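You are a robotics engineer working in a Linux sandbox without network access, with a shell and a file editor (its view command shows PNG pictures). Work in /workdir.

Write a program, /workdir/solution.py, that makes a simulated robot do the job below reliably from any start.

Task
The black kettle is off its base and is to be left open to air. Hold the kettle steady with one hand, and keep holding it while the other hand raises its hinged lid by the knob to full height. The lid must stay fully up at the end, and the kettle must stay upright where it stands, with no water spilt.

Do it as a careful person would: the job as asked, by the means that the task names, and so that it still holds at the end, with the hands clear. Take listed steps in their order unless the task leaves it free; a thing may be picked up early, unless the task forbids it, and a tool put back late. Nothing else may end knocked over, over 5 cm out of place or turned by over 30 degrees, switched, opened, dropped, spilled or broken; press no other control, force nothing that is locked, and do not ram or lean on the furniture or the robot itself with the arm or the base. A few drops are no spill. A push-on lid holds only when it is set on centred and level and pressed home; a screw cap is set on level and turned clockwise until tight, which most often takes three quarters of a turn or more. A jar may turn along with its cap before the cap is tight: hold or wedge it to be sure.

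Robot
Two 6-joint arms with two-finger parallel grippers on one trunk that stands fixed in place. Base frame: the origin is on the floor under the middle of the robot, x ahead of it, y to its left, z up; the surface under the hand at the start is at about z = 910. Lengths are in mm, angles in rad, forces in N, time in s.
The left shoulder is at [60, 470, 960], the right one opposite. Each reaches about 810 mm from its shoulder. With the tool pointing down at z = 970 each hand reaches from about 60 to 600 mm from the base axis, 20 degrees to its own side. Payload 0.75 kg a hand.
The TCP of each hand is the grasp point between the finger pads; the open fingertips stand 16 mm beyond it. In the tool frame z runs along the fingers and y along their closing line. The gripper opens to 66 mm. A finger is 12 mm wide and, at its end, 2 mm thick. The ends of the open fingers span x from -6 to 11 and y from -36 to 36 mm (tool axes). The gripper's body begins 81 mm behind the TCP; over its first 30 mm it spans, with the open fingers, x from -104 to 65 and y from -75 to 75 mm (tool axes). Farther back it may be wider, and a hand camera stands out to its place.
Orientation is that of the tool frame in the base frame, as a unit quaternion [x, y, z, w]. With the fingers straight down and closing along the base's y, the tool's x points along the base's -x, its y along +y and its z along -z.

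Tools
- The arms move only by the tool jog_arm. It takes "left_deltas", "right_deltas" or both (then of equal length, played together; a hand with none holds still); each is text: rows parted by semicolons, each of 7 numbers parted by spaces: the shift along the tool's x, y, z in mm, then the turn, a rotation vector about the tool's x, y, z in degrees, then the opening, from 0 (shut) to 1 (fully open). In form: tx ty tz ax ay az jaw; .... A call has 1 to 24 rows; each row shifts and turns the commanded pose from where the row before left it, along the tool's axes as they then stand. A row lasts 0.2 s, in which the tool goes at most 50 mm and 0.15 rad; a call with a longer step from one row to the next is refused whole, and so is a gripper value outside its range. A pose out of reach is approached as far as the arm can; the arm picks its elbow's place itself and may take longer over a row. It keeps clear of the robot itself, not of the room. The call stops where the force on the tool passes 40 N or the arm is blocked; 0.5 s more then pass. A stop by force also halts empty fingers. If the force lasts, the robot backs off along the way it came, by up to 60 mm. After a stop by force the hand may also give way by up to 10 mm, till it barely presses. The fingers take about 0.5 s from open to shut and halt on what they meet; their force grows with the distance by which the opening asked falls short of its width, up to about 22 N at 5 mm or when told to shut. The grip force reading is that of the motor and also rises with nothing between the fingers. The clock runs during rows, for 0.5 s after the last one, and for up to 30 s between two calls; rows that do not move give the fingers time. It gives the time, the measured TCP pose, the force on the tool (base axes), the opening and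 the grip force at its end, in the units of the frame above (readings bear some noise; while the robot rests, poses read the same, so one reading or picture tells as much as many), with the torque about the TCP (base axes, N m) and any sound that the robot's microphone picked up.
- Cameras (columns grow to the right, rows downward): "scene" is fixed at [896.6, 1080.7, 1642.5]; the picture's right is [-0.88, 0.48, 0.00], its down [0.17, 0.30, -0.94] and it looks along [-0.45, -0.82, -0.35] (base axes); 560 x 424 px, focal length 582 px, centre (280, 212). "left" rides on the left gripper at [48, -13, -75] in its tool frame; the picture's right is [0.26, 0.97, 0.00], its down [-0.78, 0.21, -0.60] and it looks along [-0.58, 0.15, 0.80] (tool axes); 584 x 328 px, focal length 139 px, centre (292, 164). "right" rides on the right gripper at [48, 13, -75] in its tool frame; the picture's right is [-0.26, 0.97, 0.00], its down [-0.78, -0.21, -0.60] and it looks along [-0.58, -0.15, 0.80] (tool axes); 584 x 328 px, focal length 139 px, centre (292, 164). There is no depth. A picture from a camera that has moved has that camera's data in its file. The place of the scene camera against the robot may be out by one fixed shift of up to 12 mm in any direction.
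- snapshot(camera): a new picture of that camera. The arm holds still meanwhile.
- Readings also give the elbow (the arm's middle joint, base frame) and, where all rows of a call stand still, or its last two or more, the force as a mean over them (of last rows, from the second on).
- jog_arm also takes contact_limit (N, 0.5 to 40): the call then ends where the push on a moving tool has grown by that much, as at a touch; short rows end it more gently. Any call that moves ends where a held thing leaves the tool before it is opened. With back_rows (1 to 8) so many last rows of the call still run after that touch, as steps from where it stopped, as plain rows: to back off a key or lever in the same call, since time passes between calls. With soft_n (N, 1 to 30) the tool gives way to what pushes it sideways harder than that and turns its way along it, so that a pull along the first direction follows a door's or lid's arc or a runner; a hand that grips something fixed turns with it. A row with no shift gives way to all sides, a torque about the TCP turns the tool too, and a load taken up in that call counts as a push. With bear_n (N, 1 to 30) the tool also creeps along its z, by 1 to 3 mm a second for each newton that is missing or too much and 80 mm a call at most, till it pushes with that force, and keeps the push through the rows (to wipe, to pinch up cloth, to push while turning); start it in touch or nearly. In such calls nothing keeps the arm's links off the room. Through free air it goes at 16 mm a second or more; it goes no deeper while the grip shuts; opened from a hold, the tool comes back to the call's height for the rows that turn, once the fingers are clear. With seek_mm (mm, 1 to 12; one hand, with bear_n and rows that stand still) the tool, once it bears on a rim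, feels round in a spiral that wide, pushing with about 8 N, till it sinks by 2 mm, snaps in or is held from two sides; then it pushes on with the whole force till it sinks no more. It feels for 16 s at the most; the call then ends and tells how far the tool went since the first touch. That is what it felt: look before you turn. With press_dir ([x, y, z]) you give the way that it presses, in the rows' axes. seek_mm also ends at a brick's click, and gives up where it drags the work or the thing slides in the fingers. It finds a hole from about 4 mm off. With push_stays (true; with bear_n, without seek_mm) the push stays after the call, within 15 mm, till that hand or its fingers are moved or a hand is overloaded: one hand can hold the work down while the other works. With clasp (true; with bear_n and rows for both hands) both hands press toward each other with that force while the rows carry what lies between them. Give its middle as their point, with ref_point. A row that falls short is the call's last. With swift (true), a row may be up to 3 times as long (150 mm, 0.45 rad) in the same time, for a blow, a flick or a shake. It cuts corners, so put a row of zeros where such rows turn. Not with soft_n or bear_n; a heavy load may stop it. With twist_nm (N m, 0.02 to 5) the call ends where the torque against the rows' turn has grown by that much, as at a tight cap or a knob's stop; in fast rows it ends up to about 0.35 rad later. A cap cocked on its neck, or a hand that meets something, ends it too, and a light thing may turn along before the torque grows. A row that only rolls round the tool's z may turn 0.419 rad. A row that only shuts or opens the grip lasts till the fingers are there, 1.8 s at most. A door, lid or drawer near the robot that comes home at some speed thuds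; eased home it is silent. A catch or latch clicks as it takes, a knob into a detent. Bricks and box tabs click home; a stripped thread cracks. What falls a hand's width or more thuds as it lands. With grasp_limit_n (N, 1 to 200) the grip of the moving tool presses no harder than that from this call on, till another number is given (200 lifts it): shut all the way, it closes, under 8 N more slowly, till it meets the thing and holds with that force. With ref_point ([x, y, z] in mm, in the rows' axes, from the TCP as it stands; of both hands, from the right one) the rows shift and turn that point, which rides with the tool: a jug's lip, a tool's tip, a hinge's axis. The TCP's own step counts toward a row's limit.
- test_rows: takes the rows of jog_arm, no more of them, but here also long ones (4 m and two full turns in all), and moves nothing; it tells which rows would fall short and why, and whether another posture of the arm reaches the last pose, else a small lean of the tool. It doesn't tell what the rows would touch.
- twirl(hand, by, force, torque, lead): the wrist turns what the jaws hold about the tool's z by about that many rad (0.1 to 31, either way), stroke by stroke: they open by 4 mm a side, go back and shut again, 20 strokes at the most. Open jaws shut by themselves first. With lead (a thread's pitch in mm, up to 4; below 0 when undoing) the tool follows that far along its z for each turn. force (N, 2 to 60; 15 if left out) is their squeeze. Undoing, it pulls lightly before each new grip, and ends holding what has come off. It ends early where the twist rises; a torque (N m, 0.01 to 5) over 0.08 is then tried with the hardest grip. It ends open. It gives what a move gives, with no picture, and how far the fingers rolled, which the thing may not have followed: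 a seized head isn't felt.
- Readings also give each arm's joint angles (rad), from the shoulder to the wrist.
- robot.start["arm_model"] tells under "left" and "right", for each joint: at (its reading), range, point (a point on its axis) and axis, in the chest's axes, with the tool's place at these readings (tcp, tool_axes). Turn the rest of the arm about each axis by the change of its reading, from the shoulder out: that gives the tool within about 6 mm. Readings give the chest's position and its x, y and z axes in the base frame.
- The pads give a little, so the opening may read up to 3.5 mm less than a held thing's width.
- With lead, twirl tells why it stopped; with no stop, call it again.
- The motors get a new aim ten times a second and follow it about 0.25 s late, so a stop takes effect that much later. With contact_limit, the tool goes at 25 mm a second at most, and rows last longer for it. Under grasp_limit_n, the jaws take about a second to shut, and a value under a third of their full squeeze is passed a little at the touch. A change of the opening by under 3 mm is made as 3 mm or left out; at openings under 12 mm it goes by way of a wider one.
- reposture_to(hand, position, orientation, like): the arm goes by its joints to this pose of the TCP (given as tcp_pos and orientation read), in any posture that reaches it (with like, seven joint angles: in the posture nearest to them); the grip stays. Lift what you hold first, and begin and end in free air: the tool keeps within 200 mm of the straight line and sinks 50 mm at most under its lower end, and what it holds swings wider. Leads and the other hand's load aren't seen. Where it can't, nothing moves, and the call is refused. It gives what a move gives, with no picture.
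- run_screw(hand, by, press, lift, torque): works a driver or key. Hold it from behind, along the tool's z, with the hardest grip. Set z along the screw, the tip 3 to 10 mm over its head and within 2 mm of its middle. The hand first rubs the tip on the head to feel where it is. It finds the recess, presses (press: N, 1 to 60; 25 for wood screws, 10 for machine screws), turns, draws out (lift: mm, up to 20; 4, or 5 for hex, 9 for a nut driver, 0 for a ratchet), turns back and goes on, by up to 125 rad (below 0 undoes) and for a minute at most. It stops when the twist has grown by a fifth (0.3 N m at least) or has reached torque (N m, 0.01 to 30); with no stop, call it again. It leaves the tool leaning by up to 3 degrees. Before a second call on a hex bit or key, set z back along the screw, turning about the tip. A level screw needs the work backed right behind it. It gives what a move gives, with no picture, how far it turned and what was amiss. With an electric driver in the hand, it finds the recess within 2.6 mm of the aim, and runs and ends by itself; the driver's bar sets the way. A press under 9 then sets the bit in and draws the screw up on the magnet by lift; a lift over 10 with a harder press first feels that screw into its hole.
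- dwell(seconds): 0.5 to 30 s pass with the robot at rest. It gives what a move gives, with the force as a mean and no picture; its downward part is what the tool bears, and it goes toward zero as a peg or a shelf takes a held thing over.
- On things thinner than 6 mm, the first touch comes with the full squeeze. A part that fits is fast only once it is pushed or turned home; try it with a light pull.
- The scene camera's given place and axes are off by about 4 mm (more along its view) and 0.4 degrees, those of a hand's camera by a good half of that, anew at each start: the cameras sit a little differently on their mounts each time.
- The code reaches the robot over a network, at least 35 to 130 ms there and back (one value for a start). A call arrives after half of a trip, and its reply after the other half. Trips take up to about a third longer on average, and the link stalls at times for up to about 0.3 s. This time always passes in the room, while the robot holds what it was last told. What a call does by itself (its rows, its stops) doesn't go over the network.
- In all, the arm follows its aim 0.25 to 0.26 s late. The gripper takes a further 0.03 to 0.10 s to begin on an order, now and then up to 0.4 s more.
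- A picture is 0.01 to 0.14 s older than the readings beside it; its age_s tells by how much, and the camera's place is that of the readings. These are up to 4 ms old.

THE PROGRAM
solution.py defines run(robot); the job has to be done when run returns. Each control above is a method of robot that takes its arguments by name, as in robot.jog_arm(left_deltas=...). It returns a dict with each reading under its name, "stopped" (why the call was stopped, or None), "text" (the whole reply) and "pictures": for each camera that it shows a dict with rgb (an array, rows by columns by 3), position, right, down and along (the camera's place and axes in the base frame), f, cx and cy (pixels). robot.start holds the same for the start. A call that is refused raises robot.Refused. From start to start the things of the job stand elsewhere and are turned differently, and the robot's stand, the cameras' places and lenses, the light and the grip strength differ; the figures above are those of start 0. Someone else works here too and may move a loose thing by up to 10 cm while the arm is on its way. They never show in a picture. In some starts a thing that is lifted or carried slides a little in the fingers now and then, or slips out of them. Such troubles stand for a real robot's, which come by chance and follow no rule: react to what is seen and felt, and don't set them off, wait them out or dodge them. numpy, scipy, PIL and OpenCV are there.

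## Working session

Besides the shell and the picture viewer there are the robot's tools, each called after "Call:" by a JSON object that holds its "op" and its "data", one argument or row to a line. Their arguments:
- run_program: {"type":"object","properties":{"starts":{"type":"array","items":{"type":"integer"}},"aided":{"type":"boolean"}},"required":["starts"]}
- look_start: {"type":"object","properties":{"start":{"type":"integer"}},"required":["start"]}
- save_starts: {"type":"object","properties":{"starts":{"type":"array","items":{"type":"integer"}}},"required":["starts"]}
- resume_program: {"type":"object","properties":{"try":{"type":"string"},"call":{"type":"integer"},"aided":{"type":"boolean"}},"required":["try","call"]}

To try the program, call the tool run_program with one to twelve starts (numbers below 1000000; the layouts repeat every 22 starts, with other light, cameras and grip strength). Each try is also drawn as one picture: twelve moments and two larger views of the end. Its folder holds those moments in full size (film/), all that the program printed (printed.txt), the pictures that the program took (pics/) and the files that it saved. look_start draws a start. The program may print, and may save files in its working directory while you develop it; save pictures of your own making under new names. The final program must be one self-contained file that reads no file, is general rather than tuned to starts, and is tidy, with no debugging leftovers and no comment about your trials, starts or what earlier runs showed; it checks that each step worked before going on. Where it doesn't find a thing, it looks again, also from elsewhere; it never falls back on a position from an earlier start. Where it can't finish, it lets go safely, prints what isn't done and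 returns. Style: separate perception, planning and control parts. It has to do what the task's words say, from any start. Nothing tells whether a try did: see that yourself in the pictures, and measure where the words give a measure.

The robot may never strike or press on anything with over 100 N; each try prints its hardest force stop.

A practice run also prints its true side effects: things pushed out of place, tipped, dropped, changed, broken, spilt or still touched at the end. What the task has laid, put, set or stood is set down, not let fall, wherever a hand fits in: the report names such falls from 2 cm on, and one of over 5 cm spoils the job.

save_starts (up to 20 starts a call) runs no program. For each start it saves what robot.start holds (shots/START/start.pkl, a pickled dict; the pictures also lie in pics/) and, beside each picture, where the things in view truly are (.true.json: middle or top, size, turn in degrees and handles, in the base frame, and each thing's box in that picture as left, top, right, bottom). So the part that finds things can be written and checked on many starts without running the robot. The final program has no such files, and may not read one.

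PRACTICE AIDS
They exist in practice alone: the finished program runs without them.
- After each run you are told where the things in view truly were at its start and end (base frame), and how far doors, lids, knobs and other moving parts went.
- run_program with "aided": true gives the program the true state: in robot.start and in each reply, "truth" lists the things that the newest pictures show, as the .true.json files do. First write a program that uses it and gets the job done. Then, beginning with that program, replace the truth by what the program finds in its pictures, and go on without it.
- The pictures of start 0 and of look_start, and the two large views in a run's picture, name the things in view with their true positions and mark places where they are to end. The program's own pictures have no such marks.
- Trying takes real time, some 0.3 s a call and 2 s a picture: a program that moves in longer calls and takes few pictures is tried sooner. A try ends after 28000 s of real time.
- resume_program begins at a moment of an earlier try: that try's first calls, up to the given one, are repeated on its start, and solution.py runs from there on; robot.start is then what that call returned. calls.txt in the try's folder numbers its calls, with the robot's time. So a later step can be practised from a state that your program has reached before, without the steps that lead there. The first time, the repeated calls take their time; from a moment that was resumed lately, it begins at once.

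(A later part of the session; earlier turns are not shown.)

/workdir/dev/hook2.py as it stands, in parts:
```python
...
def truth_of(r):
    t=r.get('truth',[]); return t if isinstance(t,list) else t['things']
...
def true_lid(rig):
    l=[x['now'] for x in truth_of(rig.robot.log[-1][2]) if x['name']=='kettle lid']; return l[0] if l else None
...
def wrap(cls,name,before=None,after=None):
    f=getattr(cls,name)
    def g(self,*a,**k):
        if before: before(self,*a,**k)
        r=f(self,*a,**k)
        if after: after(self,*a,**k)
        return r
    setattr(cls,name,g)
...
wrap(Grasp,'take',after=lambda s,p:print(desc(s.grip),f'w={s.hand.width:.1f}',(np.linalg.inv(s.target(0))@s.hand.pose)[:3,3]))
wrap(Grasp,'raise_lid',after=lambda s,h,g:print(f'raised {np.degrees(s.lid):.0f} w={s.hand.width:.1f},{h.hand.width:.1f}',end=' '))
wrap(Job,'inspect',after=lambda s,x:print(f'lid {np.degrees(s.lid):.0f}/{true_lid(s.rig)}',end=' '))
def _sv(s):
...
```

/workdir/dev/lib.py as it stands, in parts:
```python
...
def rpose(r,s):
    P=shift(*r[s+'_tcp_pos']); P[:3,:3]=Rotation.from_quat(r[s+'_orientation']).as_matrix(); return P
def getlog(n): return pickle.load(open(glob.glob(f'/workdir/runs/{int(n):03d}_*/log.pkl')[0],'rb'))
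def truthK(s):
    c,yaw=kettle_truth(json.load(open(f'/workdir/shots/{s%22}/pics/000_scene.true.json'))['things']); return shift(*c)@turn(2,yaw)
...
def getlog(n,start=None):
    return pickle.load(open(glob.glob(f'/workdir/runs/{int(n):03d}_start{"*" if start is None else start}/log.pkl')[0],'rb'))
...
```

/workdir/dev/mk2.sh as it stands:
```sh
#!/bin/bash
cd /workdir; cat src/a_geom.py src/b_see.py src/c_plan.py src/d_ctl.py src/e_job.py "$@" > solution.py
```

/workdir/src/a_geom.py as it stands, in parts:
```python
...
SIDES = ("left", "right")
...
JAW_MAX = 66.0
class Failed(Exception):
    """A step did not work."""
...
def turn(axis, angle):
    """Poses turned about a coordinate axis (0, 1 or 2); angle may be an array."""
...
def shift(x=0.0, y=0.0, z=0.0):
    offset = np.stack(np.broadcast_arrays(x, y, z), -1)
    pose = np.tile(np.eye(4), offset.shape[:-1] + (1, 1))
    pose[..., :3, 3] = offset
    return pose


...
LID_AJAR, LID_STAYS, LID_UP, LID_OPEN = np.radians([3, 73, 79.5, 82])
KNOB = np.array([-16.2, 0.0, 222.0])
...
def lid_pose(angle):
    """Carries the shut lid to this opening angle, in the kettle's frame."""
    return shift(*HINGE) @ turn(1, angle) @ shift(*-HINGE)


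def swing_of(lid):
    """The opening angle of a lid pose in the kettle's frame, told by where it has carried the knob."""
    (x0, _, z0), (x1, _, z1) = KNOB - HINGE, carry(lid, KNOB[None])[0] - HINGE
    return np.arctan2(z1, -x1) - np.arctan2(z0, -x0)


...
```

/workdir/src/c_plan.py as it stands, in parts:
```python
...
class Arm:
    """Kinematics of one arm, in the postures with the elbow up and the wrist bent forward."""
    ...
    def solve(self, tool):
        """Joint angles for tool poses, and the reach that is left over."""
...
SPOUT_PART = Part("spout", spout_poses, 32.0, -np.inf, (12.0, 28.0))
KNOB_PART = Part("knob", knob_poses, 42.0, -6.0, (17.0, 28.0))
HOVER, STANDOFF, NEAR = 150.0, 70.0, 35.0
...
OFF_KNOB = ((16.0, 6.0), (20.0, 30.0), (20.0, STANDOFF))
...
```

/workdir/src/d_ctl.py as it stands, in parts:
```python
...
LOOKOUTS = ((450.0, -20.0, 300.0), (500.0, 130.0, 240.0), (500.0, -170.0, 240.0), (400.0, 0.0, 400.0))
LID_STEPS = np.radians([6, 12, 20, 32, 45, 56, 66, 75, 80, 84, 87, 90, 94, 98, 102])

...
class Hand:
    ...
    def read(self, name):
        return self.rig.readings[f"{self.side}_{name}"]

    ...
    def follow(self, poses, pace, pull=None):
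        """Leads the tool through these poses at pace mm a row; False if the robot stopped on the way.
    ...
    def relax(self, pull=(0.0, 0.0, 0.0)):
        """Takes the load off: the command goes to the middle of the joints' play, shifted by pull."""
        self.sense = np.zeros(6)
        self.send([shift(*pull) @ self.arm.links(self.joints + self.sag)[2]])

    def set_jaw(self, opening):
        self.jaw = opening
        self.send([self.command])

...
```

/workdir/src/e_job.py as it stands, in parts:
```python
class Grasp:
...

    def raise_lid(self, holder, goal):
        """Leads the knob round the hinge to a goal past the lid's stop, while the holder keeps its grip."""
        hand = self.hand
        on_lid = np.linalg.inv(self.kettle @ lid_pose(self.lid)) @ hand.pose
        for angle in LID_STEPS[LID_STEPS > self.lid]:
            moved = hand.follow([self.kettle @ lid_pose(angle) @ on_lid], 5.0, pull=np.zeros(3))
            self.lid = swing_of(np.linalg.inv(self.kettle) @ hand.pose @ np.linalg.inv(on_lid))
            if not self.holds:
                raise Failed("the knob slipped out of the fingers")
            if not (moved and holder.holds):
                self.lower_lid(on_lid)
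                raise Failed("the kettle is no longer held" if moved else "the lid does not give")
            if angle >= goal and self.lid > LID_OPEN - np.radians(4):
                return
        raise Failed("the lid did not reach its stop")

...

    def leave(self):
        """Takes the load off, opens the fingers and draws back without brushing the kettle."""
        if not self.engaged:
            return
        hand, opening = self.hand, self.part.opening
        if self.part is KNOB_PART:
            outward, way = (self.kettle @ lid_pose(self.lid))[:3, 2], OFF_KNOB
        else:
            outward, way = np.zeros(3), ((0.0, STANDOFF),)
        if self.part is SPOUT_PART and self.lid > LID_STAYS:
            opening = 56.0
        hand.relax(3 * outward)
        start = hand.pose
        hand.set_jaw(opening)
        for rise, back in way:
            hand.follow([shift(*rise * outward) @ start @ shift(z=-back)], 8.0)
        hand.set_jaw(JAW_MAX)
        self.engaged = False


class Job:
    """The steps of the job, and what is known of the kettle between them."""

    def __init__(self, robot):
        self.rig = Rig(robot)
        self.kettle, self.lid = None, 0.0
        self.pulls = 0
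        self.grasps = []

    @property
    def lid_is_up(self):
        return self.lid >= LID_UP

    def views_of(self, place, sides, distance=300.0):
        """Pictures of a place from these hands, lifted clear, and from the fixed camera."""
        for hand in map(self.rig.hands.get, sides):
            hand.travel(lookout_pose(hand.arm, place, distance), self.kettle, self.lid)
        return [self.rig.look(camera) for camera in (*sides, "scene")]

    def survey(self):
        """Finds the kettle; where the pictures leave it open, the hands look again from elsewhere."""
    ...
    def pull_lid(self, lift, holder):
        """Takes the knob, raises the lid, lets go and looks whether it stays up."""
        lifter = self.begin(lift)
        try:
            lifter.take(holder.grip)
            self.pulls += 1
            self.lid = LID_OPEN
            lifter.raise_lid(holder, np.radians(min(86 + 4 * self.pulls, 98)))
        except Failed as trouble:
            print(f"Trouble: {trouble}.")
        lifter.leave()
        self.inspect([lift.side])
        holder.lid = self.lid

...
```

```bash
cd /workdir && cat > dev/tr2.py <<'E'
exec(open('/workdir/dev/lib.py').read())
def things(r):
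    T=r.get('truth') or []; return {x['name']:x for x in (T if isinstance(T,list) else T['things'])}
def raises(run,s):
    log=getlog(run,s); K=truthK(s); shut={x:None for x in SIDES}; cur=None; last=log[0][2]
    for i,(n,k,r) in enumerate(log):
        if n!='jog_arm': continue
        side=[x for x in SIDES if x+'_deltas' in k][0]; jaw=float(k[side+'_deltas'].split(';')[-1].split()[-1])
        other=SIDES[side=='left']
        if jaw==0 and shut[other] and shut[side] is None: cur=[]
        if jaw>0 and cur: yield side_l,cur; cur=None
        shut[side]=True if jaw==0 else None
        if cur is not None: cur.append((i,r)); side_l=side
if __name__=='__main__':
  for a in sys.argv[1:]:
    run,s=map(int,a.split(':')); K=truthK(s)
    for side,cur in raises(run,s):
        other=SIDES[side=='left']; r0=cur[1][1]; P0=rpose(r0,side); H0=rpose(r0,other); l0=things(r0)['kettle lid']['now']
        on=np.linalg.inv(K@lid_pose(np.radians(l0)))@P0; f0=np.array(r0[side+'_wrist_force']); print(s,side)
        for i,r in cur[1:]:
            T=things(r); L=np.linalg.inv(K)@rpose(r,side)@np.linalg.inv(on); lid=T['kettle lid']['now']
            F=(K@lid_pose(np.radians(lid)))[:3,:3].T@(np.array(r[side+'_wrist_force'])-f0)
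            print(f"  {i} true {lid:5.1f} pos {np.degrees(swing_of(L)):5.1f} ori {np.degrees(np.arctan2(L[0,2],L[2,2])):5.1f} w {r[side+'_gripper_width']:.1f} g {r[side+'_finger_force']:.0f} F",F,'holder',K[:3,:3].T@(rpose(r,other)-H0)[:3,3],'tilt',T.get('kettle',{}).get('tilt'),r['text'].split('sound')[-1][:40] if 'sound' in r['text'] else '')
E
python dev/tr2.py 17:43 16:36 17:51 17:42
```

```text
43 left
  81 true  -0.0 pos   0.0 ori   0.0 w 22.2 g 34 F [0. 0. 0.] holder [0. 0. 0.] tilt 1 
  82 true   0.0 pos  -0.7 ori   5.3 w 21.5 g 33 F [ -7.3 -11.7  -0.8] holder [0.  0.1 0. ] tilt 0 
  83 true   0.1 pos  -1.0 ori  11.6 w 20.7 g 33 F [-10.7 -17.6  -0.3] holder [ 0.1 -0.2  0.2] tilt 1 
  84 true   0.2 pos  -0.5 ori  19.8 w 20.4 g 33 F [-19.9 -37.4   7.8] holder [ 0.7 -1.1  0.9] tilt 1 
  85 true  14.7 pos  13.2 ori  33.5 w 20.4 g 33 F [-20.3 -40.5   7.7] holder [ 0.6 -0.1  0.8] tilt 1 
  86 true  27.6 pos  25.5 ori  46.1 w 20.4 g 33 F [-20.1 -42.1   5.2] holder [0.5 0.1 0.8] tilt 1 
  87 true  38.8 pos  36.8 ori  57.1 w 20.4 g 34 F [-17.7 -38.7   0.4] holder [ 0.6 -0.1  0.9] tilt 1 
  88 true  49.0 pos  46.9 ori  67.2 w 20.4 g 33 F [-16.3 -39.9   1.1] holder [0.5 0.3 0.8] tilt 1 
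  89 true  58.6 pos  56.5 ori  76.2 w 20.4 g 33 F [-12.6 -32.9  -5.5] holder [ 0.6 -0.   0.9] tilt 1 
  90 true  63.5 pos  61.6 ori  80.9 w 20.4 g 34 F [-13.1 -35.   -6.1] holder [0.7 0.1 0.9] tilt 1 
  91 true  67.2 pos  65.3 ori  84.6 w 20.4 g 33 F [-10.8 -31.8  -8.1] holder [0.9 0.5 0.9] tilt 1 
  92 true  69.8 pos  68.0 ori  87.4 w 20.4 g 33 F [ -7.9 -29.2 -10.5] holder [0.7 1.5 0.9] tilt 1 
  93 true  72.6 pos  70.8 ori  89.9 w 20.4 g 33 F [ -7.1 -24.3 -10.8] holder [0.9 2.  1.1] tilt 1 
  94 true  72.4 pos  71.0 ori  89.9 w 20.4 g 33 F [ -3.7  -7.5 -11.8] holder [0.8 2.3 0.9] tilt 1 
43 left
  117 true   2.4 pos   2.4 ori   2.4 w 21.5 g 33 F [0. 0. 0.] holder [0. 0. 0.] tilt 1 
  118 true   7.9 pos   7.3 ori   8.4 w 21.5 g 32 F [ 5.   6.2 -9.5] holder [ 0.2  1.  -0.3] tilt 1 
  119 true  14.3 pos  13.2 ori  14.7 w 21.1 g 32 F [ -8.5 -18.    4.3] holder [ 0.2  0.5 -0.2] tilt 1 
  120 true  20.5 pos  18.6 ori  22.0 w 21.1 g 32 F [ -5.3 -12.7   2.1] holder [ 0.1  1.3 -0.3] tilt 0 
  121 true  31.6 pos  29.1 ori  33.8 w 20.7 g 31 F [-1.6 -8.2 -0.2] holder [ 0.2  1.3 -0.4] tilt 0 
  122 true  43.7 pos  40.9 ori  46.7 w 20.7 g 31 F [ -2.2 -14.2   3.4] holder [ 0.1  1.3 -0.3] tilt 0 
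  123 true  54.4 pos  51.7 ori  57.6 w 20.7 g 31 F [  3.  -13.2  -0.1] holder [ 0.2  1.1 -0.2] tilt 1 
  124 true  63.7 pos  61.2 ori  66.9 w 20.7 g 30 F [ -2.8 -18.2   7.1] holder [ 0.2  1.  -0.2] tilt 1 
  125 true  72.5 pos  70.5 ori  76.1 w 20.7 g 30 F [ -2.  -19.9   7.6] holder [ 0.2  1.1 -0.2] tilt 1 
  126 true  77.1 pos  75.6 ori  80.7 w 20.7 g 31 F [1.4 1.  3.7] holder [ 0.3  1.2 -0.1] tilt 1 
  127 true  81.3 pos  80.1 ori  84.7 w 20.7 g 30 F [0.9 3.1 3.2] holder [0.3 0.8 0. ] tilt 1 
  128 true  82.0 pos  80.8 ori  86.4 w 20.7 g 30 F [2.1 3.9 1. ] holder [0.3 0.6 0.1] tilt 1 
  129 true  82.0 pos  81.4 ori  89.9 w 20.4 g 31 F [-1.3  0.7 -0.2] holder [0.3 1.1 0.2] tilt 1 
  130 true  82.0 pos  81.8 ori  93.9 w 20.4 g 30 F [-1.1 -0.  -2.3] holder [0.3 1.8 0.4] tilt 1 
  131 true  82.0 pos  81.8 ori  94.4 w 20.4 g 29 F [ 1.1 -7.2  0.4] holder [0.3 1.7 0.4] tilt 1 
36 left
  32 true   0.0 pos   0.0 ori   0.0 w 20.2 g 33 F [0. 0. 0.] holder [0. 0. 0.] tilt 0 
  33 true   5.4 pos   4.6 ori   6.0 w 20.2 g 33 F [-19.7   3.2   0.1] holder [ 0.1 -0.1 -0.1] tilt 0 
  34 true  11.5 pos  10.0 ori  12.0 w 20.2 g 33 F [-11.3   1.4  -4.3] holder [ 0.1 -0.1 -0.1] tilt 0 
  35 true  19.9 pos  17.3 ori  20.5 w 20.2 g 33 F [-16.5   4.4  -6.1] holder [ 0.3 -0.1 -0.1] tilt 0 
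  36 true  32.4 pos  28.1 ori  32.7 w 20.2 g 33 F [-16.1   4.6  -9.6] holder [ 0.3 -0.1 -0.1] tilt 0 
  37 true  45.8 pos  39.8 ori  45.9 w 20.2 g 33 F [-11.    4.9 -12.1] holder [ 0.3 -0.1 -0.1] tilt 0 
  38 true  57.5 pos  50.4 ori  57.2 w 20.2 g 32 F [-4.8  1.4  4.5] holder [ 0.5 -0.2 -0.1] tilt 0 
  39 true  67.4 pos  59.8 ori  67.1 w 20.2 g 33 F [-0.6 -1.4 11.7] holder [ 0.7 -0.6 -0.1] tilt 0 
  40 true  77.2 pos  68.5 ori  76.0 w 20.0 g 33 F [-6.9  1.   3.5] holder [ 0.4 -0.5  0. ] tilt 0 
  41 true  82.0 pos  72.3 ori  80.7 w 20.0 g 32 F [ 2.6 -3.3 20.6] holder [ 0.3 -0.4  0.1] tilt 0 
  42 true  82.0 pos  75.5 ori  82.6 w 20.0 g 34 F [-4.8 -1.7 11.9] holder [ 1.8 -0.5 -0.7] tilt 1 
  43 true  82.0 pos  78.9 ori  84.0 w 20.0 g 34 F [-2.6 -4.3 26.1] holder [ 3.2 -0.8 -1.8] tilt 3 
  44 true  82.0 pos  81.9 ori  86.1 w 20.2 g 33 F [-2.  -6.9 27.7] holder [ 2.5 -0.7 -3.1] tilt 4 
  45 true  82.0 pos  81.5 ori  86.0 w 20.0 g 33 F [ -3.7   1.8 -11.4] holder [ 2.4 -0.8 -2.9] tilt 4 
51 left
  33 true   0.0 pos   0.0 ori  -0.0 w 21.5 g 32 F [0. 0. 0.] holder [0. 0. 0.] tilt 0 
  34 true   5.2 pos   4.4 ori   5.9 w 21.5 g 32 F [ 0.7 -2.6 -4.3] holder [-0.1  0.1  0.2] tilt 0 
  35 true  13.4 pos  12.2 ori  12.6 w 21.5 g 32 F [ 2.4 -9.  -4.7] holder [-0.1 -0.3  0.4] tilt 0 
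  36 true  21.1 pos  19.6 ori  19.0 w 21.1 g 32 F [  8.9 -49.6   1.8] holder [-0.2 -0.5  0.4] tilt 0 
  37 true  34.9 pos  32.7 ori  32.1 w 20.7 g 32 F [  6.4 -36.7   3.5] holder [-0.3 -0.4  0.4] tilt 0 
  38 true  46.3 pos  43.9 ori  43.4 w 20.7 g 32 F [-1.4 -8.9  5. ] holder [-0.2 -1.   0.5] tilt 0 
  39 true  58.0 pos  55.3 ori  55.0 w 20.7 g 32 F [ -1.6 -26.4   5.7] holder [-0.1 -1.4  0.7] tilt 0 
  40 true  68.1 pos  65.2 ori  65.1 w 20.7 g 32 F [  5.9 -44.7   5.1] holder [-0.1 -1.1  0.6] tilt 0 
  41 true  76.9 pos  74.0 ori  73.8 w 20.7 g 32 F [  5.4 -37.4   4.6] holder [-0.2 -1.1  0.6] tilt 0 
  42 true  82.0 pos  79.2 ori  78.8 w 20.7 g 32 F [  1.7 -26.2   2.6] holder [-0.2 -1.   0.7] tilt 0 
  43 true  82.0 pos  79.4 ori  81.4 w 20.4 g 32 F [-2.4 -7.6  1.5] holder [-0.1 -1.   0.6] tilt 0 
  44 true  82.0 pos  79.4 ori  83.5 w 20.4 g 32 F [ -4.1 -36.6   4.6] holder [ 0.2 -1.7  0.4] tilt 0 
  45 true  82.0 pos  79.3 ori  85.4 w 20.4 g 32 F [ -0.3 -51.9   4.1] holder [ 0.4 -3.4  0.6] tilt 0 
  46 true  81.5 pos  79.0 ori  85.4 w 20.4 g 32 F [ 4.3 -7.5  3.7] holder [ 0.5 -3.6  0.6] tilt 0 
42 right
  35 true  -0.0 pos   0.0 ori  -0.0 w 19.8 g 33 F [0. 0. 0.] holder [0. 0. 0.] tilt 0 
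  36 true   0.1 pos   1.0 ori   4.1 w 19.5 g 33 F [-0.3 28.1  0.9] holder [ 0.3 -1.5  1.1] tilt 1 
  37 true   7.5 pos   8.5 ori  11.6 w 19.5 g 33 F [-0.2 28.   1.3] holder [-0.  -0.2  0.9] tilt 1 
  38 true  15.9 pos  17.4 ori  20.1 w 19.5 g 33 F [ 1.5 29.  -0.3] holder [-0.1 -0.4  1. ] tilt 1 
  39 true  29.6 pos  31.7 ori  31.9 w 19.5 g 34 F [ 0.1 23.6 -0.3] holder [-0.1 -1.2  1.3] tilt 1 
  40 true  42.8 pos  45.0 ori  44.5 w 19.5 g 33 F [-4.1 13.3  5.5] holder [-0.2 -1.6  1.4] tilt 1 
  41 true  53.5 pos  56.2 ori  55.7 w 19.5 g 33 F [-5.5 13.7  3.9] holder [-0.3 -1.5  1.4] tilt 1 
  42 true  63.5 pos  66.2 ori  65.8 w 19.5 g 33 F [-6.5 16.   4. ] holder [-0.3 -2.4  1.8] tilt 1 
  43 true  72.3 pos  74.8 ori  74.6 w 19.5 g 33 F [-5.7 14.8  2.6] holder [-0.1 -2.9  2. ] tilt 1 
  44 true  77.3 pos  80.0 ori  79.8 w 19.5 g 33 F [-6.  16.5  3.8] holder [-0.2 -3.   2.2] tilt 2 
  45 true  80.8 pos  83.3 ori  83.5 w 19.5 g 33 F [-7.  15.6  4.1] holder [-0.1 -3.4  2.4] tilt 2 
  46 true  82.0 pos  84.5 ori  85.7 w 19.5 g 33 F [-6.4 17.2  2.4] holder [-0.1 -3.7  2.6] tilt 2 
  47 true  82.0 pos  84.4 ori  88.2 w 19.5 g 33 F [-7.4 16.9  1.1] holder [ 0.2 -4.1  2.8] tilt 2 
  48 true  82.0 pos  84.5 ori  88.2 w 19.5 g 33 F [ 3.9  3.7 -4.6] holder [ 0.2 -4.1  2.8] tilt 2 
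```

```bash
cd /workdir && cat > dev/t24.py <<'E'
exec(open('/workdir/dev/lib.py').read())
run,s,side,a,b=17,43,'left',72,95
log=getlog(run,s); K=truthK(s); cmd=rpose(log[0][2],side); Ki=np.linalg.inv(K); arm=Arm(log[0][2],side)
for i,(n,k,r) in enumerate(log):
    if n=='jog_arm' and side+'_deltas' in k:
        for row in k[side+'_deltas'].split(';'):
            v=np.array(row.split(),float); D=shift(*v[:3]); D[:3,:3]=Rotation.from_rotvec(np.radians(v[3:6])).as_matrix(); cmd=cmd@D
        if a<=i<=b or 116<=i<=131:
            P=rpose(r,side); print(i,'cmd',(Ki@cmd)[:3,3],'meas',(Ki@P)[:3,3],'dq',1000*(arm.solve(cmd)[0]-arm.solve(P)[0]),'spare %.0f'%arm.solve(P)[1],np.round(arm.solve(P)[0],2).tolist())
E
python dev/t24.py; cat runs/017_start43/printed.txt | tail -4
```

```text
73 cmd [-50.6  58.2 265.1] meas [-53.1  61.2 268.5] dq [ 11.5   2.3   4.6 -10.1 -13.9   6.1] spare 88 [-1.21, 0.17, 1.29, 0.92, 1.14, 2.0]
75 cmd [-50.6  58.2 265.1] meas [-53.2  60.6 267. ] dq [ 11.    1.    1.3 -11.5 -10.7   9.7] spare 88 [-1.21, 0.18, 1.29, 0.92, 1.13, 2.0]
76 cmd [-39.3  31.2 251. ] meas [-41.1  34.9 246.7] dq [ 11.    3.8 -19.7 -16.1  -7.7  10.1] spare 86 [-1.15, 0.23, 1.28, 0.9, 1.07, 2.01]
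78 cmd [-26.6   3.8 233.1] meas [-28.2   7.2 228.4] dq [ 10.1   1.3 -15.8 -15.6 -11.5  10.3] spare 78 [-1.09, 0.3, 1.22, 0.86, 1.02, 2.04]
80 cmd [-26.6   3.8 233.1] meas [-24.5   6.  227.9] dq [  2.2   0.1 -14.2 -11.6 -11.    8.3] spare 78 [-1.08, 0.3, 1.22, 0.86, 1.02, 2.04]
81 cmd [-20.8   6.3 239.4] meas [-24.4   6.2 227.9] dq [  7.5 -12.9 -11.4  -5.5  -4.1   0.8] spare 78 [-1.08, 0.3, 1.22, 0.85, 1.02, 2.05]
82 cmd [-16.7   9.6 261.1] meas [-23.5   6.  227.6] dq [ 12.6 -45.  -19.   -8.9 -15.3  -6.3] spare 77 [-1.05, 0.29, 1.21, 0.75, 0.99, 2.07]
83 cmd [-13.4  10.4 268.8] meas [-22.3   5.2 227.9] dq [ 15.4 -56.1 -18.9  -7.2 -19.5  -1.2] spare 76 [-1.02, 0.28, 1.21, 0.64, 0.97, 2.07]
84 cmd [ -7.9  11.8 275.3] meas [-20.4   3.5 229.3] dq [ 19.  -69.  -12.1  -4.1 -17.6   9.3] spare 76 [-0.98, 0.26, 1.21, 0.5, 0.92, 2.08]
85 cmd [  2.5  13.7 283.8] meas [ -9.8   5.3 246.1] dq [ 17.2 -56.5 -10.9   2.4  -6.5  30.9] spare 80 [-0.89, 0.2, 1.23, 0.25, 0.85, 2.1]
86 cmd [ 16.2  15.2 294.3] meas [  2.9   6.8 258.4] dq [ 24.5 -54.4  -7.8 -13.9 -11.7  39.2] spare 84 [-0.8, 0.16, 1.26, -0.02, 0.79, 2.17]
87 cmd [ 29.2  16.3 300.4] meas [ 16.6   6.8 266.7] dq [ 23.7 -56.2   2.3 -15.5 -18.7  39.4] spare 89 [-0.71, 0.14, 1.3, -0.29, 0.75, 2.27]
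88 cmd [ 42.   17.2 303.5] meas [ 29.8   8.6 271.3] dq [ 24.1 -49.6  -4.2 -17.7 -12.8  40.6] spare 98 [-0.63, 0.12, 1.35, -0.55, 0.73, 2.38]
89 cmd [ 53.5  18.1 303.9] meas [ 42.6   9.1 273.3] dq [ 22.4 -46.4  -8.6 -10.6  -3.6  29.8] spare 107 [-0.56, 0.12, 1.4, -0.8, 0.72, 2.5]
90 cmd [ 59.6  18.8 303.1] meas [ 49.3   9.5 273.7] dq [ 24.2 -45.   -7.1 -19.4   1.9  33.2] spare 111 [-0.53, 0.12, 1.43, -0.93, 0.73, 2.56]
91 cmd [ 64.8  19.  302.3] meas [ 54.3  10.7 273.3] dq [ 24.7 -41.9  -9.3 -21.6   1.4  29.1] spare 116 [-0.51, 0.12, 1.45, -1.03, 0.74, 2.61]
92 cmd [ 68.7  19.2 301.5] meas [ 57.9  12.3 272.7] dq [ 24.9 -36.8 -14.3 -23.5   1.4  25.9] spare 120 [-0.49, 0.11, 1.48, -1.11, 0.75, 2.64]
93 cmd [ 72.5  19.3 300.4] meas [ 61.5  13.2 273. ] dq [ 26.1 -33.8 -11.1 -35.8   0.5  32.4] spare 122 [-0.47, 0.11, 1.49, -1.17, 0.76, 2.67]
94 cmd [ 69.   14.9 288. ] meas [ 61.7  13.5 272.1] dq [ 14.9 -14.1 -14.2 -15.7  -1.8   8.1] spare 122 [-0.47, 0.11, 1.49, -1.17, 0.77, 2.67]
95 cmd [ 69.   14.9 288. ] meas [ 67.   13.1 273.8] dq [  5.  -13.8 -11.4 -13.3  -2.4   4.9] spare 122 [-0.46, 0.11, 1.49, -1.17, 0.77, 2.67]
116 cmd [-28.1   6.  227.6] meas [-24.    6.2 227.7] dq [ -1.9  -3.6   4.1 -11.4 -16.    9.2] spare 81 [-1.09, 0.3, 1.24, 0.93, 1.02, 1.96]
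117 cmd [-20.2   7.4 239.6] meas [-24.1   6.3 227.8] dq [ 10.4 -22.2  -0.3 -12.7 -16.2   6.1] spare 81 [-1.09, 0.3, 1.24, 0.93, 1.02, 1.96]
118 cmd [-16.3  10.9 261.2] meas [-21.    7.9 234.7] dq [ 11.2 -40.6  -6.6  -9.  -25.6   2.8] spare 80 [-1.07, 0.27, 1.24, 0.83, 0.99, 1.97]
119 cmd [-13.1  12.3 265.9] meas [-16.5   7.9 242.4] dq [  8.4 -38.8  -3.3 -14.1 -19.8  12.4] spare 80 [-1.03, 0.25, 1.24, 0.73, 0.95, 1.96]
120 cmd [ -7.7  14.3 271.1] meas [-11.    9.  248.8] dq [  9.2 -37.7  -3.  -21.6 -15.5  10.5] spare 83 [-0.99, 0.21, 1.25, 0.6, 0.89, 1.98]
121 cmd [  2.2  16.4 283.4] meas [  0.3  10.1 259.7] dq [  6.4 -38.8  -0.9 -19.3 -17.8   4.9] spare 86 [-0.9, 0.16, 1.28, 0.37, 0.81, 2.03]
122 cmd [ 15.5  18.5 293.8] meas [ 15.2  11.3 268.5] dq [  2.2 -39.7  -0.9 -14.7 -18.   -2.7] spare 93 [-0.8, 0.12, 1.32, 0.07, 0.73, 2.13]
123 cmd [ 28.5  20.1 299.8] meas [ 29.5  12.1 273.8] dq [  1.1 -40.1  -1.9 -22.9 -14.4   4.2] spare 100 [-0.71, 0.09, 1.36, -0.21, 0.68, 2.24]
124 cmd [ 41.2  21.4 302.7] meas [ 42.5  13.  275.7] dq [  4.  -39.2  -4.7 -39.9  -7.3   8.9] spare 109 [-0.64, 0.08, 1.41, -0.48, 0.64, 2.37]
125 cmd [ 52.1  22.9 302.3] meas [ 55.3  14.5 275.1] dq [ -0.6 -37.8  -9.7 -27.5  -0.5  -2.4] spare 118 [-0.56, 0.07, 1.47, -0.76, 0.64, 2.52]
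126 cmd [ 59.3  16.  285.4] meas [ 61.9  15.2 274.1] dq [  1.6  -6.3  -9.  -41.9   2.4   7.2] spare 123 [-0.53, 0.07, 1.49, -0.89, 0.65, 2.58]
127 cmd [ 64.7  14.9 281.5] meas [ 67.6  15.  272.9] dq [  1.   -0.7 -11.2 -35.3   8.6   0.9] spare 127 [-0.5, 0.07, 1.52, -1.02, 0.65, 2.65]
128 cmd [ 68.7  14.7 284.5] meas [ 68.7  14.4 272.1] dq [  6.5  -4.5 -11.9 -45.5   6.7 -15.3] spare 129 [-0.49, 0.08, 1.53, -1.09, 0.67, 2.7]
129 cmd [ 72.5  15.4 279.7] meas [ 69.8  15.  271.2] dq [  7.6  -6.3  -2.7 -32.4  -1.  -20.8] spare 132 [-0.47, 0.08, 1.54, -1.18, 0.69, 2.75]
130 cmd [ 77.6  15.8 278. ] meas [ 70.9  16.1 270.4] dq [ 15.1  -2.9  -4.7 -32.6   2.4 -18.5] spare 137 [-0.46, 0.09, 1.57, -1.29, 0.71, 2.79]
131 cmd [ 80.6  19.3 284.2] meas [ 70.9  16.  270.3] dq [ 17.9 -21.   -2.9  -9.8  -6.5  12.8] spare 137 [-0.46, 0.09, 1.57, -1.29, 0.7, 2.79]
survey 10,4,0 | 0.68/4/1 0.58/3/0 0.50/0/0 0.44/0/0 r spout b=-155 p=37 dn w=15.2 [-5.8 -5.3 -5.2]
0.78/17/4 0.68/3/0 0.67/1/0 0.82/1/0 l knob b=110 p=33 up w=22.2 [ 2.1 -2.6  2.4]
raised 86 w=20.4,15.2 lid 0/2.9 0.72/19/3 0.62/2/0 0.59/1/0 0.70/2/1 l knob b=110 p=33 up w=21.5 [ 1.5 -4.5  4. ]
raised 97 w=20.4,14.8 lid 82/81.9 lid 82/81.9 Done: the kettle stands upright with its lid fully up, and the hands are clear.
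```

```bash
cd /workdir && python - <<'E'
p='src/e_job.py'; s=open(p).read()
old=s[s.index('    def raise_lid('):s.index('    def leave(self):')]
new='''    def leave_way(self):
        raise NotImplementedError

'''
s=s.replace(old,'')
old=s[s.index('    def leave(self):'):s.index('class Job:')]
new='''    def leave(self):
        """Takes the load off, opens the fingers and draws back without brushing the kettle."""
        if not self.engaged:
            return
        hand, opening = self.hand, self.part.opening
        if self.part is KNOB_PART:
            outward, way = (self.kettle @ lid_pose(self.lid))[:3, 2], OFF_KNOB
        else:
            outward, way = np.zeros(3), ((0.0, STANDOFF),)
        if self.part is SPOUT_PART and self.lid > LID_STAYS:
            opening = 56.0
        hand.relax(3 * outward)
        start = hand.pose
        hand.set_jaw(opening)
        for rise, back in way:
            hand.follow([shift(*rise * outward) @ start @ shift(z=-back)], 8.0)
        hand.set_jaw(JAW_MAX)
        self.engaged = False


class Raise:
    """The swing of the lid by the hand that has its knob, while the other hand keeps its hold.

    The hand may twist on the knob while the catch holds; from then on the lid turns as the hand does.
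    """

    def __init__(self, lifter, holder):
        self.lifter, self.holder = lifter, holder
        self.on_lid = np.linalg.inv(lifter.kettle @ lid_pose(lifter.lid)) @ lifter.hand.pose
        self.twist = 0.0

    def lead(self, angle):
        """Leads the knob to its place at a lid angle; False if the robot stopped on the way."""
        target = self.lifter.kettle @ lid_pose(angle) @ shift(*KNOB) @ turn(1, self.twist) @ shift(*-KNOB)
        return self.lifter.hand.follow([target @ self.on_lid], 5.0, pull=np.zeros(3))

    def step(self, angle):
        """One checked step; returns the lid's angle as told by the hand's travel and by its turn."""
        lifter = self.lifter
        moved = self.lead(angle)
        if not lifter.holds:
            raise Failed("the knob slipped out of the fingers")
        if not (moved and self.holder.holds):
            self.lower()
            raise Failed("the kettle is no longer held" if moved else "the lid does not give")
        return swing_of(np.linalg.inv(lifter.kettle) @ lifter.hand.pose @ np.linalg.inv(self.on_lid))

    def unlatch(self):
        """Pulls a little harder at each step, till the lid comes."""
        start = self.lifter.lid
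        for pull in CATCH_STEPS:
            self.twist = (CATCH_STEPS[0] - pull) / 2
            carried, turned = self.step(start + pull)
            if carried > start + CATCH_STEPS[0] / 2:
                self.lifter.lid, self.twist = carried, turned - carried
                return
        raise Failed("the lid's catch does not give")

    def up_to(self, goal):
        """Swings the lid toward a goal a little past its stop."""
        lifter = self.lifter
        if lifter.lid < LID_STAYS:
            self.unlatch()
        for angle in (*LID_STEPS[LID_STEPS > lifter.lid], goal):
            lifter.lid = self.step(angle)[1] - self.twist
        if lifter.lid < LID_STAYS:
            self.lower()
            raise Failed("the lid did not reach its stop")

    def lower(self):
        """Eases a lid down that would otherwise fall."""
        lifter = self.lifter
        if LID_AJAR < lifter.lid < LID_STAYS:
            for angle in (*LID_STEPS[LID_STEPS < lifter.lid][::-1], LID_AJAR):
                self.lead(angle)
            lifter.lid = LID_AJAR


'''
s=s.replace(old,new)
s=s.replace("lifter.raise_lid(holder, np.radians(min(86 + 4 * self.pulls, 98)))","Raise(lifter, holder).up_to(LID_OPEN + np.radians(min(4 * self.pulls, 12)))")
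open(p,'w').write(s)
p='src/d_ctl.py'; s=open(p).read()
s=s.replace("LID_STEPS = np.radians([6, 12, 20, 32, 45, 56, 66, 75, 80, 84, 87, 90, 94, 98, 102])","CATCH_STEPS = np.radians([6, 12, 18, 24, 30, 36, 42])\nLID_STEPS = np.radians([12, 20, 32, 45, 56, 66, 75, 81])"); open(p,'w').write(s)
p='src/a_geom.py'; s=open(p).read()
s=s.replace('''    """The opening angle of a lid pose in the kettle's frame, told by where it has carried the knob."""''','''    """The opening angle of a lid pose in the kettle's frame, told by the knob's place and by the pose's turn."""''').replace("return np.arctan2(z1, -x1) - np.arctan2(z0, -x0)","return np.arctan2(z1, -x1) - np.arctan2(z0, -x0), np.arctan2(lid[0, 2], lid[2, 2])"); open(p,'w').write(s)
p='dev/hook2.py'; s=open(p).read()
a=s.index("wrap(Grasp,'raise_lid'"); b=s.index("wrap(Job,'inspect'")
s=s[:a]+'''def tilt(rig):
    l=[x['tilt'] for x in truth_of(rig.robot.log[-1][2]) if x['name']=='kettle']; return l[0] if l else None
wrap(Raise,'unlatch',after=lambda s:print(f'pop {np.degrees(s.lifter.lid):.1f}/{true_lid(s.lifter.hand.rig)} tw {np.degrees(s.twist):.1f}',end=' '))
def _st(s,a):
    if np.degrees(a)>74: print(f'{np.degrees(a):.0f}:{true_lid(s.lifter.hand.rig)}/t{tilt(s.lifter.hand.rig)}',end=' ')
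wrap(Raise,'step',after=_st)
wrap(Raise,'up_to',after=lambda s,g:print(f'raised {np.degrees(s.lifter.lid):.0f} w={s.lifter.hand.width:.1f},{s.holder.hand.width:.1f}',end=' '))
'''+s[b:]
open(p,'w').write(s)
E
sed -i 's/{np.degrees(swing_of(L)):5.1f}/{np.degrees(swing_of(L)[0]):5.1f}/' dev/tr2.py; dev/mk2.sh dev/hook2.py; python -c "import solution"
```

```text
(no output)
```

Call:
{"op": "run_program", "data": {
  "starts": [43,47,36,44,45,46,52,53],
  "aided": true
}}

```text
start 43: the program ran to its end; ended at 108 s after 59 calls; force stops 0; side effects: none; picture: runs/018_start43/film.png
truly, at the start (base frame, mm): kettle middle [471.0, 79.0, 1008.0], turned 54.0 degrees; kettle lid middle [455.0, 57.0, 1109.0], turned to -0.0 degrees (shut 0.0, open 82.0); sugar canister lid middle [600.0, -460.0, 1065.0], turned -90.0 degrees; sugar canister middle [600.0, -460.0, 990.0], turned -90.0 degrees; green dish middle [416.0, -200.0, 933.0], turned -90.0 degrees
truly, at the end (base frame, mm): kettle middle [469.0, 82.0, 1008.0], turned 59.0 degrees; kettle lid middle [480.0, 101.0, 1166.0], turned to 81.9 degrees (shut 0.0, open 82.0); green dish middle [416.0, -200.0, 933.0], turned -90.0 degrees; sugar canister lid middle [600.0, -460.0, 1065.0], turned -90.0 degrees
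truly, parts that move: kettle lid turns from 0 (shut) to 82 (open) degrees: -0 at the start, -0 to 82 on the way, 81.9 at the end; kettle switch turns from 0 (shut) to 14 (open) degrees: -0 at the start, -0 to -0 on the way, 0 at the end
survey 10,4,0 | 0.74/9/1 0.65/2/0 0.59/2/0 0.44/1/0 r spout b=-180 p=48 dn w=17.0 [-1.2  2.9  0.1]
0.89/3/5 0.83/6/1 0.85/1/0 0.79/1/0 l knob b=60 p=33 up w=21.1 [ 0.2 -0.7  1. ]
pop 3.6/4.5 tw 2.7 75:76.6/t0 81:82.0/t0 86:82.0/t0 raised 84 w=20.4,16.6 lid 82/81.9 lid 82/81.9 Done: the kettle stands upright with its lid fully up, and the hands are clear.

start 47: the program ran to its end; ended at 105 s after 61 calls; force stops 0; side effects: none; picture: runs/018_start47/film.png
truly, at the start (base frame, mm): kettle middle [375.0, -49.0, 1008.0], turned -155.0 degrees; kettle lid middle [400.0, -38.0, 1109.0], turned to -0.0 degrees (shut 0.0, open 82.0); sugar canister lid middle [550.0, -510.0, 1065.0], turned -90.0 degrees; sugar canister middle [550.0, -510.0, 990.0], turned -90.0 degrees; green dish middle [413.0, -250.0, 933.0], turned -90.0 degrees; plastic packer middle [610.0, -650.0, 912.0], turned -80.0 degrees
truly, at the end (base frame, mm): kettle middle [374.0, -50.0, 1008.0], turned -154.0 degrees; kettle lid middle [355.0, -60.0, 1166.0], turned to 81.9 degrees (shut 0.0, open 82.0); green dish middle [413.0, -250.0, 933.0], turned -90.0 degrees; kettle switch middle [310.0, 26.0, 932.0], turned to 0.0 degrees (shut 0.0, open 14.0); sugar canister lid middle [550.0, -510.0, 1065.0], turned -90.0 degrees
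truly, parts that move: kettle lid turns from 0 (shut) to 82 (open) degrees: -0 at the start, -0 to 82 on the way, 81.9 at the end; kettle switch turns from 0 (shut) to 14 (open) degrees: -0 at the start, -0 to -0 on the way, 0 at the end
survey 2,0,4 | 0.67/22/0 0.55/2/1 0.51/3/1 0.42/4/2 l handle b=-50 p=22 dn w=16.4 [ 0.4 -1.   2.3]
0.75/18/4 0.61/0/1 0.61/1/0 0.56/2/0 r knob b=80 p=20 up w=20.0 [-0.  -0.2  0.6]
pop 4.8/4.2 tw 3.1 75:77.3/t1 81:82.0/t1 86:82.0/t2 raised 84 w=19.5,16.4 lid 82/81.9 lid 82/81.9 Done: the kettle stands upright with its lid fully up, and the hands are clear.

start 36: the program ran to its end; ended at 108 s after 62 calls; force stops 0; side effects: none; picture: runs/018_start36/film.png
truly, at the start (base frame, mm): kettle middle [496.0, 13.0, 1008.0], turned 160.0 degrees; kettle lid middle [523.0, 3.0, 1109.0], turned to -0.0 degrees (shut 0.0, open 82.0); sugar canister lid middle [600.0, -510.0, 1065.0], turned -90.0 degrees; sugar canister middle [600.0, -510.0, 990.0], turned -90.0 degrees; green dish middle [550.0, -250.0, 933.0], turned -90.0 degrees
truly, at the end (base frame, mm): kettle middle [496.0, 7.0, 1008.0], turned 157.0 degrees; kettle lid middle [476.0, 15.0, 1166.0], turned to 81.9 degrees (shut 0.0, open 82.0); kettle switch middle [512.0, 105.0, 932.0], turned to 0.0 degrees (shut 0.0, open 14.0); green dish middle [550.0, -250.0, 933.0], turned -90.0 degrees; sugar canister lid middle [600.0, -510.0, 1065.0], turned -90.0 degrees
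truly, parts that move: kettle lid turns from 0 (shut) to 82 (open) degrees: -0 at the start, -0 to 82 on the way, 81.9 at the end; kettle switch turns from 0 (shut) to 14 (open) degrees: -0 at the start, -0 to -0 on the way, 0 at the end
survey -1,-7,-0 | 0.85/15/1 0.81/2/0 0.79/1/0 0.69/0/0 r handle b=50 p=22 dn w=22.7 [0.5 1.  1. ]
0.81/14/2 0.78/1/1 0.73/1/0 0.62/2/1 l knob b=-55 p=14 up w=20.0 [ 0.7 -0.1  1.9]
pop 4.6/5.0 tw 1.0 75:77.5/t0 81:82.0/t0 86:82.0/t2 raised 83 w=19.8,22.4 lid 82/81.9 lid 82/81.9 Done: the kettle stands upright with its lid fully up, and the hands are clear.

start 44: the program ran to its end; ended at 99 s after 61 calls; force stops 0; side effects: none; picture: runs/018_start44/film.png
truly, at the start (base frame, mm): kettle middle [466.0, -6.0, 1008.0], turned -58.0 degrees; kettle lid middle [452.0, 18.0, 1109.0], turned to -0.0 degrees (shut 0.0, open 82.0); sugar canister lid middle [550.0, -510.0, 1065.0], turned -90.0 degrees; sugar canister middle [550.0, -510.0, 990.0], turned -90.0 degrees; green dish middle [374.0, -250.0, 933.0], turned -90.0 degrees; plastic packer middle [610.0, -650.0, 912.0], turned -80.0 degrees
truly, at the end (base frame, mm): kettle middle [464.0, -2.0, 1008.0], turned -59.0 degrees; kettle lid middle [476.0, -20.0, 1166.0], turned to 82.0 degrees (shut 0.0, open 82.0); green dish middle [374.0, -250.0, 933.0], turned -90.0 degrees; kettle switch middle [394.0, -73.0, 932.0], turned to 0.0 degrees (shut 0.0, open 14.0); sugar canister lid middle [550.0, -510.0, 1065.0], turned -90.0 degrees
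truly, parts that move: kettle lid turns from 0 (shut) to 82 (open) degrees: -0 at the start, -0 to 82 on the way, 82 at the end; kettle switch turns from 0 (shut) to 14 (open) degrees: -0 at the start, -0 to -0 on the way, 0 at the end
survey -5,1,-2 | 0.72/11/4 0.69/6/1 0.67/2/0 0.57/2/1 l spout b=-180 p=48 dn w=17.6 [ 2.1 -0.5 -0.3]
0.66/11/1 0.53/1/0 0.54/1/1 0.55/1/0 r knob b=-60 p=33 dn w=21.4 [-2.8 -3.4 -0.3]
pop 5.5/5.0 tw 0.1 75:74.1/t0 81:80.1/t0 86:82.0/t0 raised 84 w=20.8,17.0 lid 82/81.9 lid 82/82.0 Done: the kettle stands upright with its lid fully up, and the hands are clear.

start 45: the program ran to its end; ended at 107 s after 61 calls; force stops 0; side effects: none; picture: runs/018_start45/film.png
truly, at the start (base frame, mm): kettle middle [497.0, -35.0, 1008.0], turned 84.0 degrees; kettle lid middle [494.0, -63.0, 1109.0], turned to -0.0 degrees (shut 0.0, open 82.0); sugar canister lid middle [550.0, -510.0, 1065.0], turned -90.0 degrees; sugar canister middle [550.0, -510.0, 990.0], turned -90.0 degrees; green dish middle [366.0, -250.0, 933.0], turned -90.0 degrees; plastic packer middle [610.0, -650.0, 912.0], turned -80.0 degrees
truly, at the end (base frame, mm): kettle middle [497.0, -40.0, 1008.0], turned 85.0 degrees; kettle lid middle [499.0, -19.0, 1166.0], turned to 81.9 degrees (shut 0.0, open 82.0); green dish middle [366.0, -250.0, 933.0], turned -90.0 degrees; sugar canister lid middle [550.0, -510.0, 1065.0], turned -90.0 degrees; sugar canister middle [550.0, -510.0, 990.0], turned -90.0 degrees; kettle switch middle [596.0, -25.0, 932.0], turned to 0.0 degrees (shut 0.0, open 14.0)
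truly, parts that move: kettle lid turns from 0 (shut) to 82 (open) degrees: -0 at the start, -0 to 82 on the way, 81.9 at the end; kettle switch turns from 0 (shut) to 14 (open) degrees: -0 at the start, -0 to -0 on the way, 0 at the end
survey -14,-8,1 | 0.82/3/4 0.81/3/1 0.71/2/0 0.55/1/0 r spout b=-180 p=48 dn w=17.6 [1.4 3.5 1.1]
0.82/2/8 0.68/2/1 0.70/1/0 0.68/2/0 l knob b=65 p=14 up w=19.9 [-0.8 -3.4  0.9]
pop 6.7/6.4 tw -0.4 75:73.1/t0 81:77.8/t0 86:82.0/t0 raised 84 w=19.5,17.0 lid 82/81.9 lid 82/81.9 Done: the kettle stands upright with its lid fully up, and the hands are clear.

start 46: the program ran to its end; ended at 109 s after 60 calls; force stops 0; side effects: none; picture: runs/018_start46/film.png
truly, at the start (base frame, mm): kettle middle [504.0, -75.0, 1008.0], turned -87.0 degrees; kettle lid middle [504.0, -47.0, 1109.0], turned to -0.0 degrees (shut 0.0, open 82.0); sugar canister lid middle [550.0, -510.0, 1065.0], turned -90.0 degrees; green dish middle [450.0, -332.0, 933.0], turned -90.0 degrees; sugar canister middle [550.0, -510.0, 990.0], turned -90.0 degrees; plastic packer middle [610.0, -650.0, 912.0], turned -80.0 degrees; kettle switch middle [409.0, -104.0, 932.0], turned to -0.0 degrees (shut 0.0, open 14.0)
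truly, at the end (base frame, mm): kettle middle [495.0, -78.0, 1008.0], turned -93.0 degrees; kettle lid middle [495.0, -100.0, 1166.0], turned to 81.8 degrees (shut 0.0, open 82.0); green dish middle [450.0, -332.0, 933.0], turned -90.0 degrees; kettle switch middle [398.0, -97.0, 932.0], turned to 0.0 degrees (shut 0.0, open 14.0); sugar canister lid middle [550.0, -510.0, 1065.0], turned -90.0 degrees; sugar canister middle [550.0, -510.0, 990.0], turned -90.0 degrees
truly, parts that move: kettle lid turns from 0 (shut) to 82 (open) degrees: -0 at the start, -0 to 82 on the way, 81.8 at the end; kettle switch turns from 0 (shut) to 14 (open) degrees: -0 at the start, -0 to -0 on the way, 0 at the end
survey 4,20,2 | 0.79/19/3 0.70/4/0 0.53/1/0 0.44/1/0 l spout b=-167 p=39 dn w=19.3 [-0.1 -1.1  0.3]
0.82/10/5 0.69/2/0 0.66/1/0 0.52/1/0 r knob b=-85 p=14 up w=20.4 [ 1.3 -1.6 -0.5]
pop 7.1/6.8 tw 1.3 75:75.4/t1 81:81.9/t1 86:82.0/t1 raised 84 w=20.2,18.9 lid 82/81.9 lid 82/81.8 Done: the kettle stands upright with its lid fully up, and the hands are clear.

start 52: the program ran to its end; ended at 117 s after 70 calls; force stops 0; side effects: none; picture: runs/018_start52/film.png
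truly, at the start (base frame, mm): kettle middle [455.0, 42.0, 1008.0], turned 153.0 degrees; kettle lid middle [480.0, 29.0, 1109.0], turned to -0.0 degrees (shut 0.0, open 82.0); sugar canister lid middle [550.0, -510.0, 1065.0], turned -90.0 degrees; sugar canister middle [550.0, -510.0, 990.0], turned -90.0 degrees; green dish middle [450.0, -200.0, 933.0], turned -90.0 degrees; plastic packer middle [610.0, -650.0, 912.0], turned -80.0 degrees
truly, at the end (base frame, mm): kettle middle [453.0, 43.0, 1008.0], turned 153.0 degrees; kettle lid middle [434.0, 52.0, 1166.0], turned to 81.9 degrees (shut 0.0, open 82.0); green dish middle [450.0, -200.0, 933.0], turned -90.0 degrees; kettle switch middle [476.0, 140.0, 932.0], turned to 0.0 degrees (shut 0.0, open 14.0); sugar canister lid middle [550.0, -510.0, 1065.0], turned -90.0 degrees
truly, parts that move: kettle lid turns from 0 (shut) to 82 (open) degrees: -0 at the start, -0 to 82 on the way, 81.9 at the end; kettle switch turns from 0 (shut) to 14 (open) degrees: -0 at the start, -0 to -0 on the way, 0 at the end
survey 8,-7,-3 | 0.80/12/3 0.75/7/0 0.66/3/0 0.65/3/0 l handle b=-60 p=22 dn w=22.9 [-1.4  0.8 -0.8]
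0.80/20/1 0.67/1/0 0.48/1/1 0.79/2/0 r knob b=60 p=26 up w=22.2 [ 2.2 -1.5 -1.8]
pop 5.2/4.7 tw 4.1 75:71.7/t2 81:78.3/t2 86:82.0/t2 raised 86 w=20.9,22.8 lid 82/81.9 lid 82/81.9 Done: the kettle stands upright with its lid fully up, and the hands are clear.

start 53: the program ran to its end; ended at 107 s after 62 calls; force stops 0; side effects: none; picture: runs/018_start53/film.png
truly, at the start (base frame, mm): kettle middle [535.0, 99.0, 1008.0], turned 30.0 degrees; kettle lid middle [511.0, 85.0, 1109.0], turned to -0.0 degrees (shut 0.0, open 82.0); sugar canister lid middle [600.0, -460.0, 1065.0], turned -90.0 degrees; sugar canister middle [600.0, -460.0, 990.0], turned -90.0 degrees; green dish middle [500.0, -265.0, 933.0], turned -90.0 degrees
truly, at the end (base frame, mm): kettle middle [535.0, 99.0, 1008.0], turned 29.0 degrees; kettle lid middle [554.0, 110.0, 1166.0], turned to 82.0 degrees (shut 0.0, open 82.0); green dish middle [500.0, -265.0, 933.0], turned -90.0 degrees; kettle switch middle [603.0, 27.0, 932.0], turned to 0.0 degrees (shut 0.0, open 14.0); sugar canister lid middle [600.0, -460.0, 1065.0], turned -90.0 degrees
truly, parts that move: kettle lid turns from 0 (shut) to 82 (open) degrees: -0 at the start, -0 to 82 on the way, 82 at the end; kettle switch turns from 0 (shut) to 14 (open) degrees: -0 at the start, -0 to -0 on the way, 0 at the end
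survey 5,0,0 | 0.80/7/0 0.75/2/0 0.65/1/0 0.55/1/0 r spout b=-167 p=39 dn w=15.6 [-1.  -6.4 -2. ]
0.82/10/3 0.81/3/1 0.67/1/0 0.76/1/0 l knob b=65 p=20 up w=20.0 [-0.8 -3.1 -0.9]
pop 6.8/5.3 tw 2.5 75:74.8/t0 81:80.8/t0 86:82.0/t0 raised 84 w=20.0,15.2 lid 82/81.8 lid 82/82.0 Done: the kettle stands upright with its lid fully up, and the hands are clear.
```

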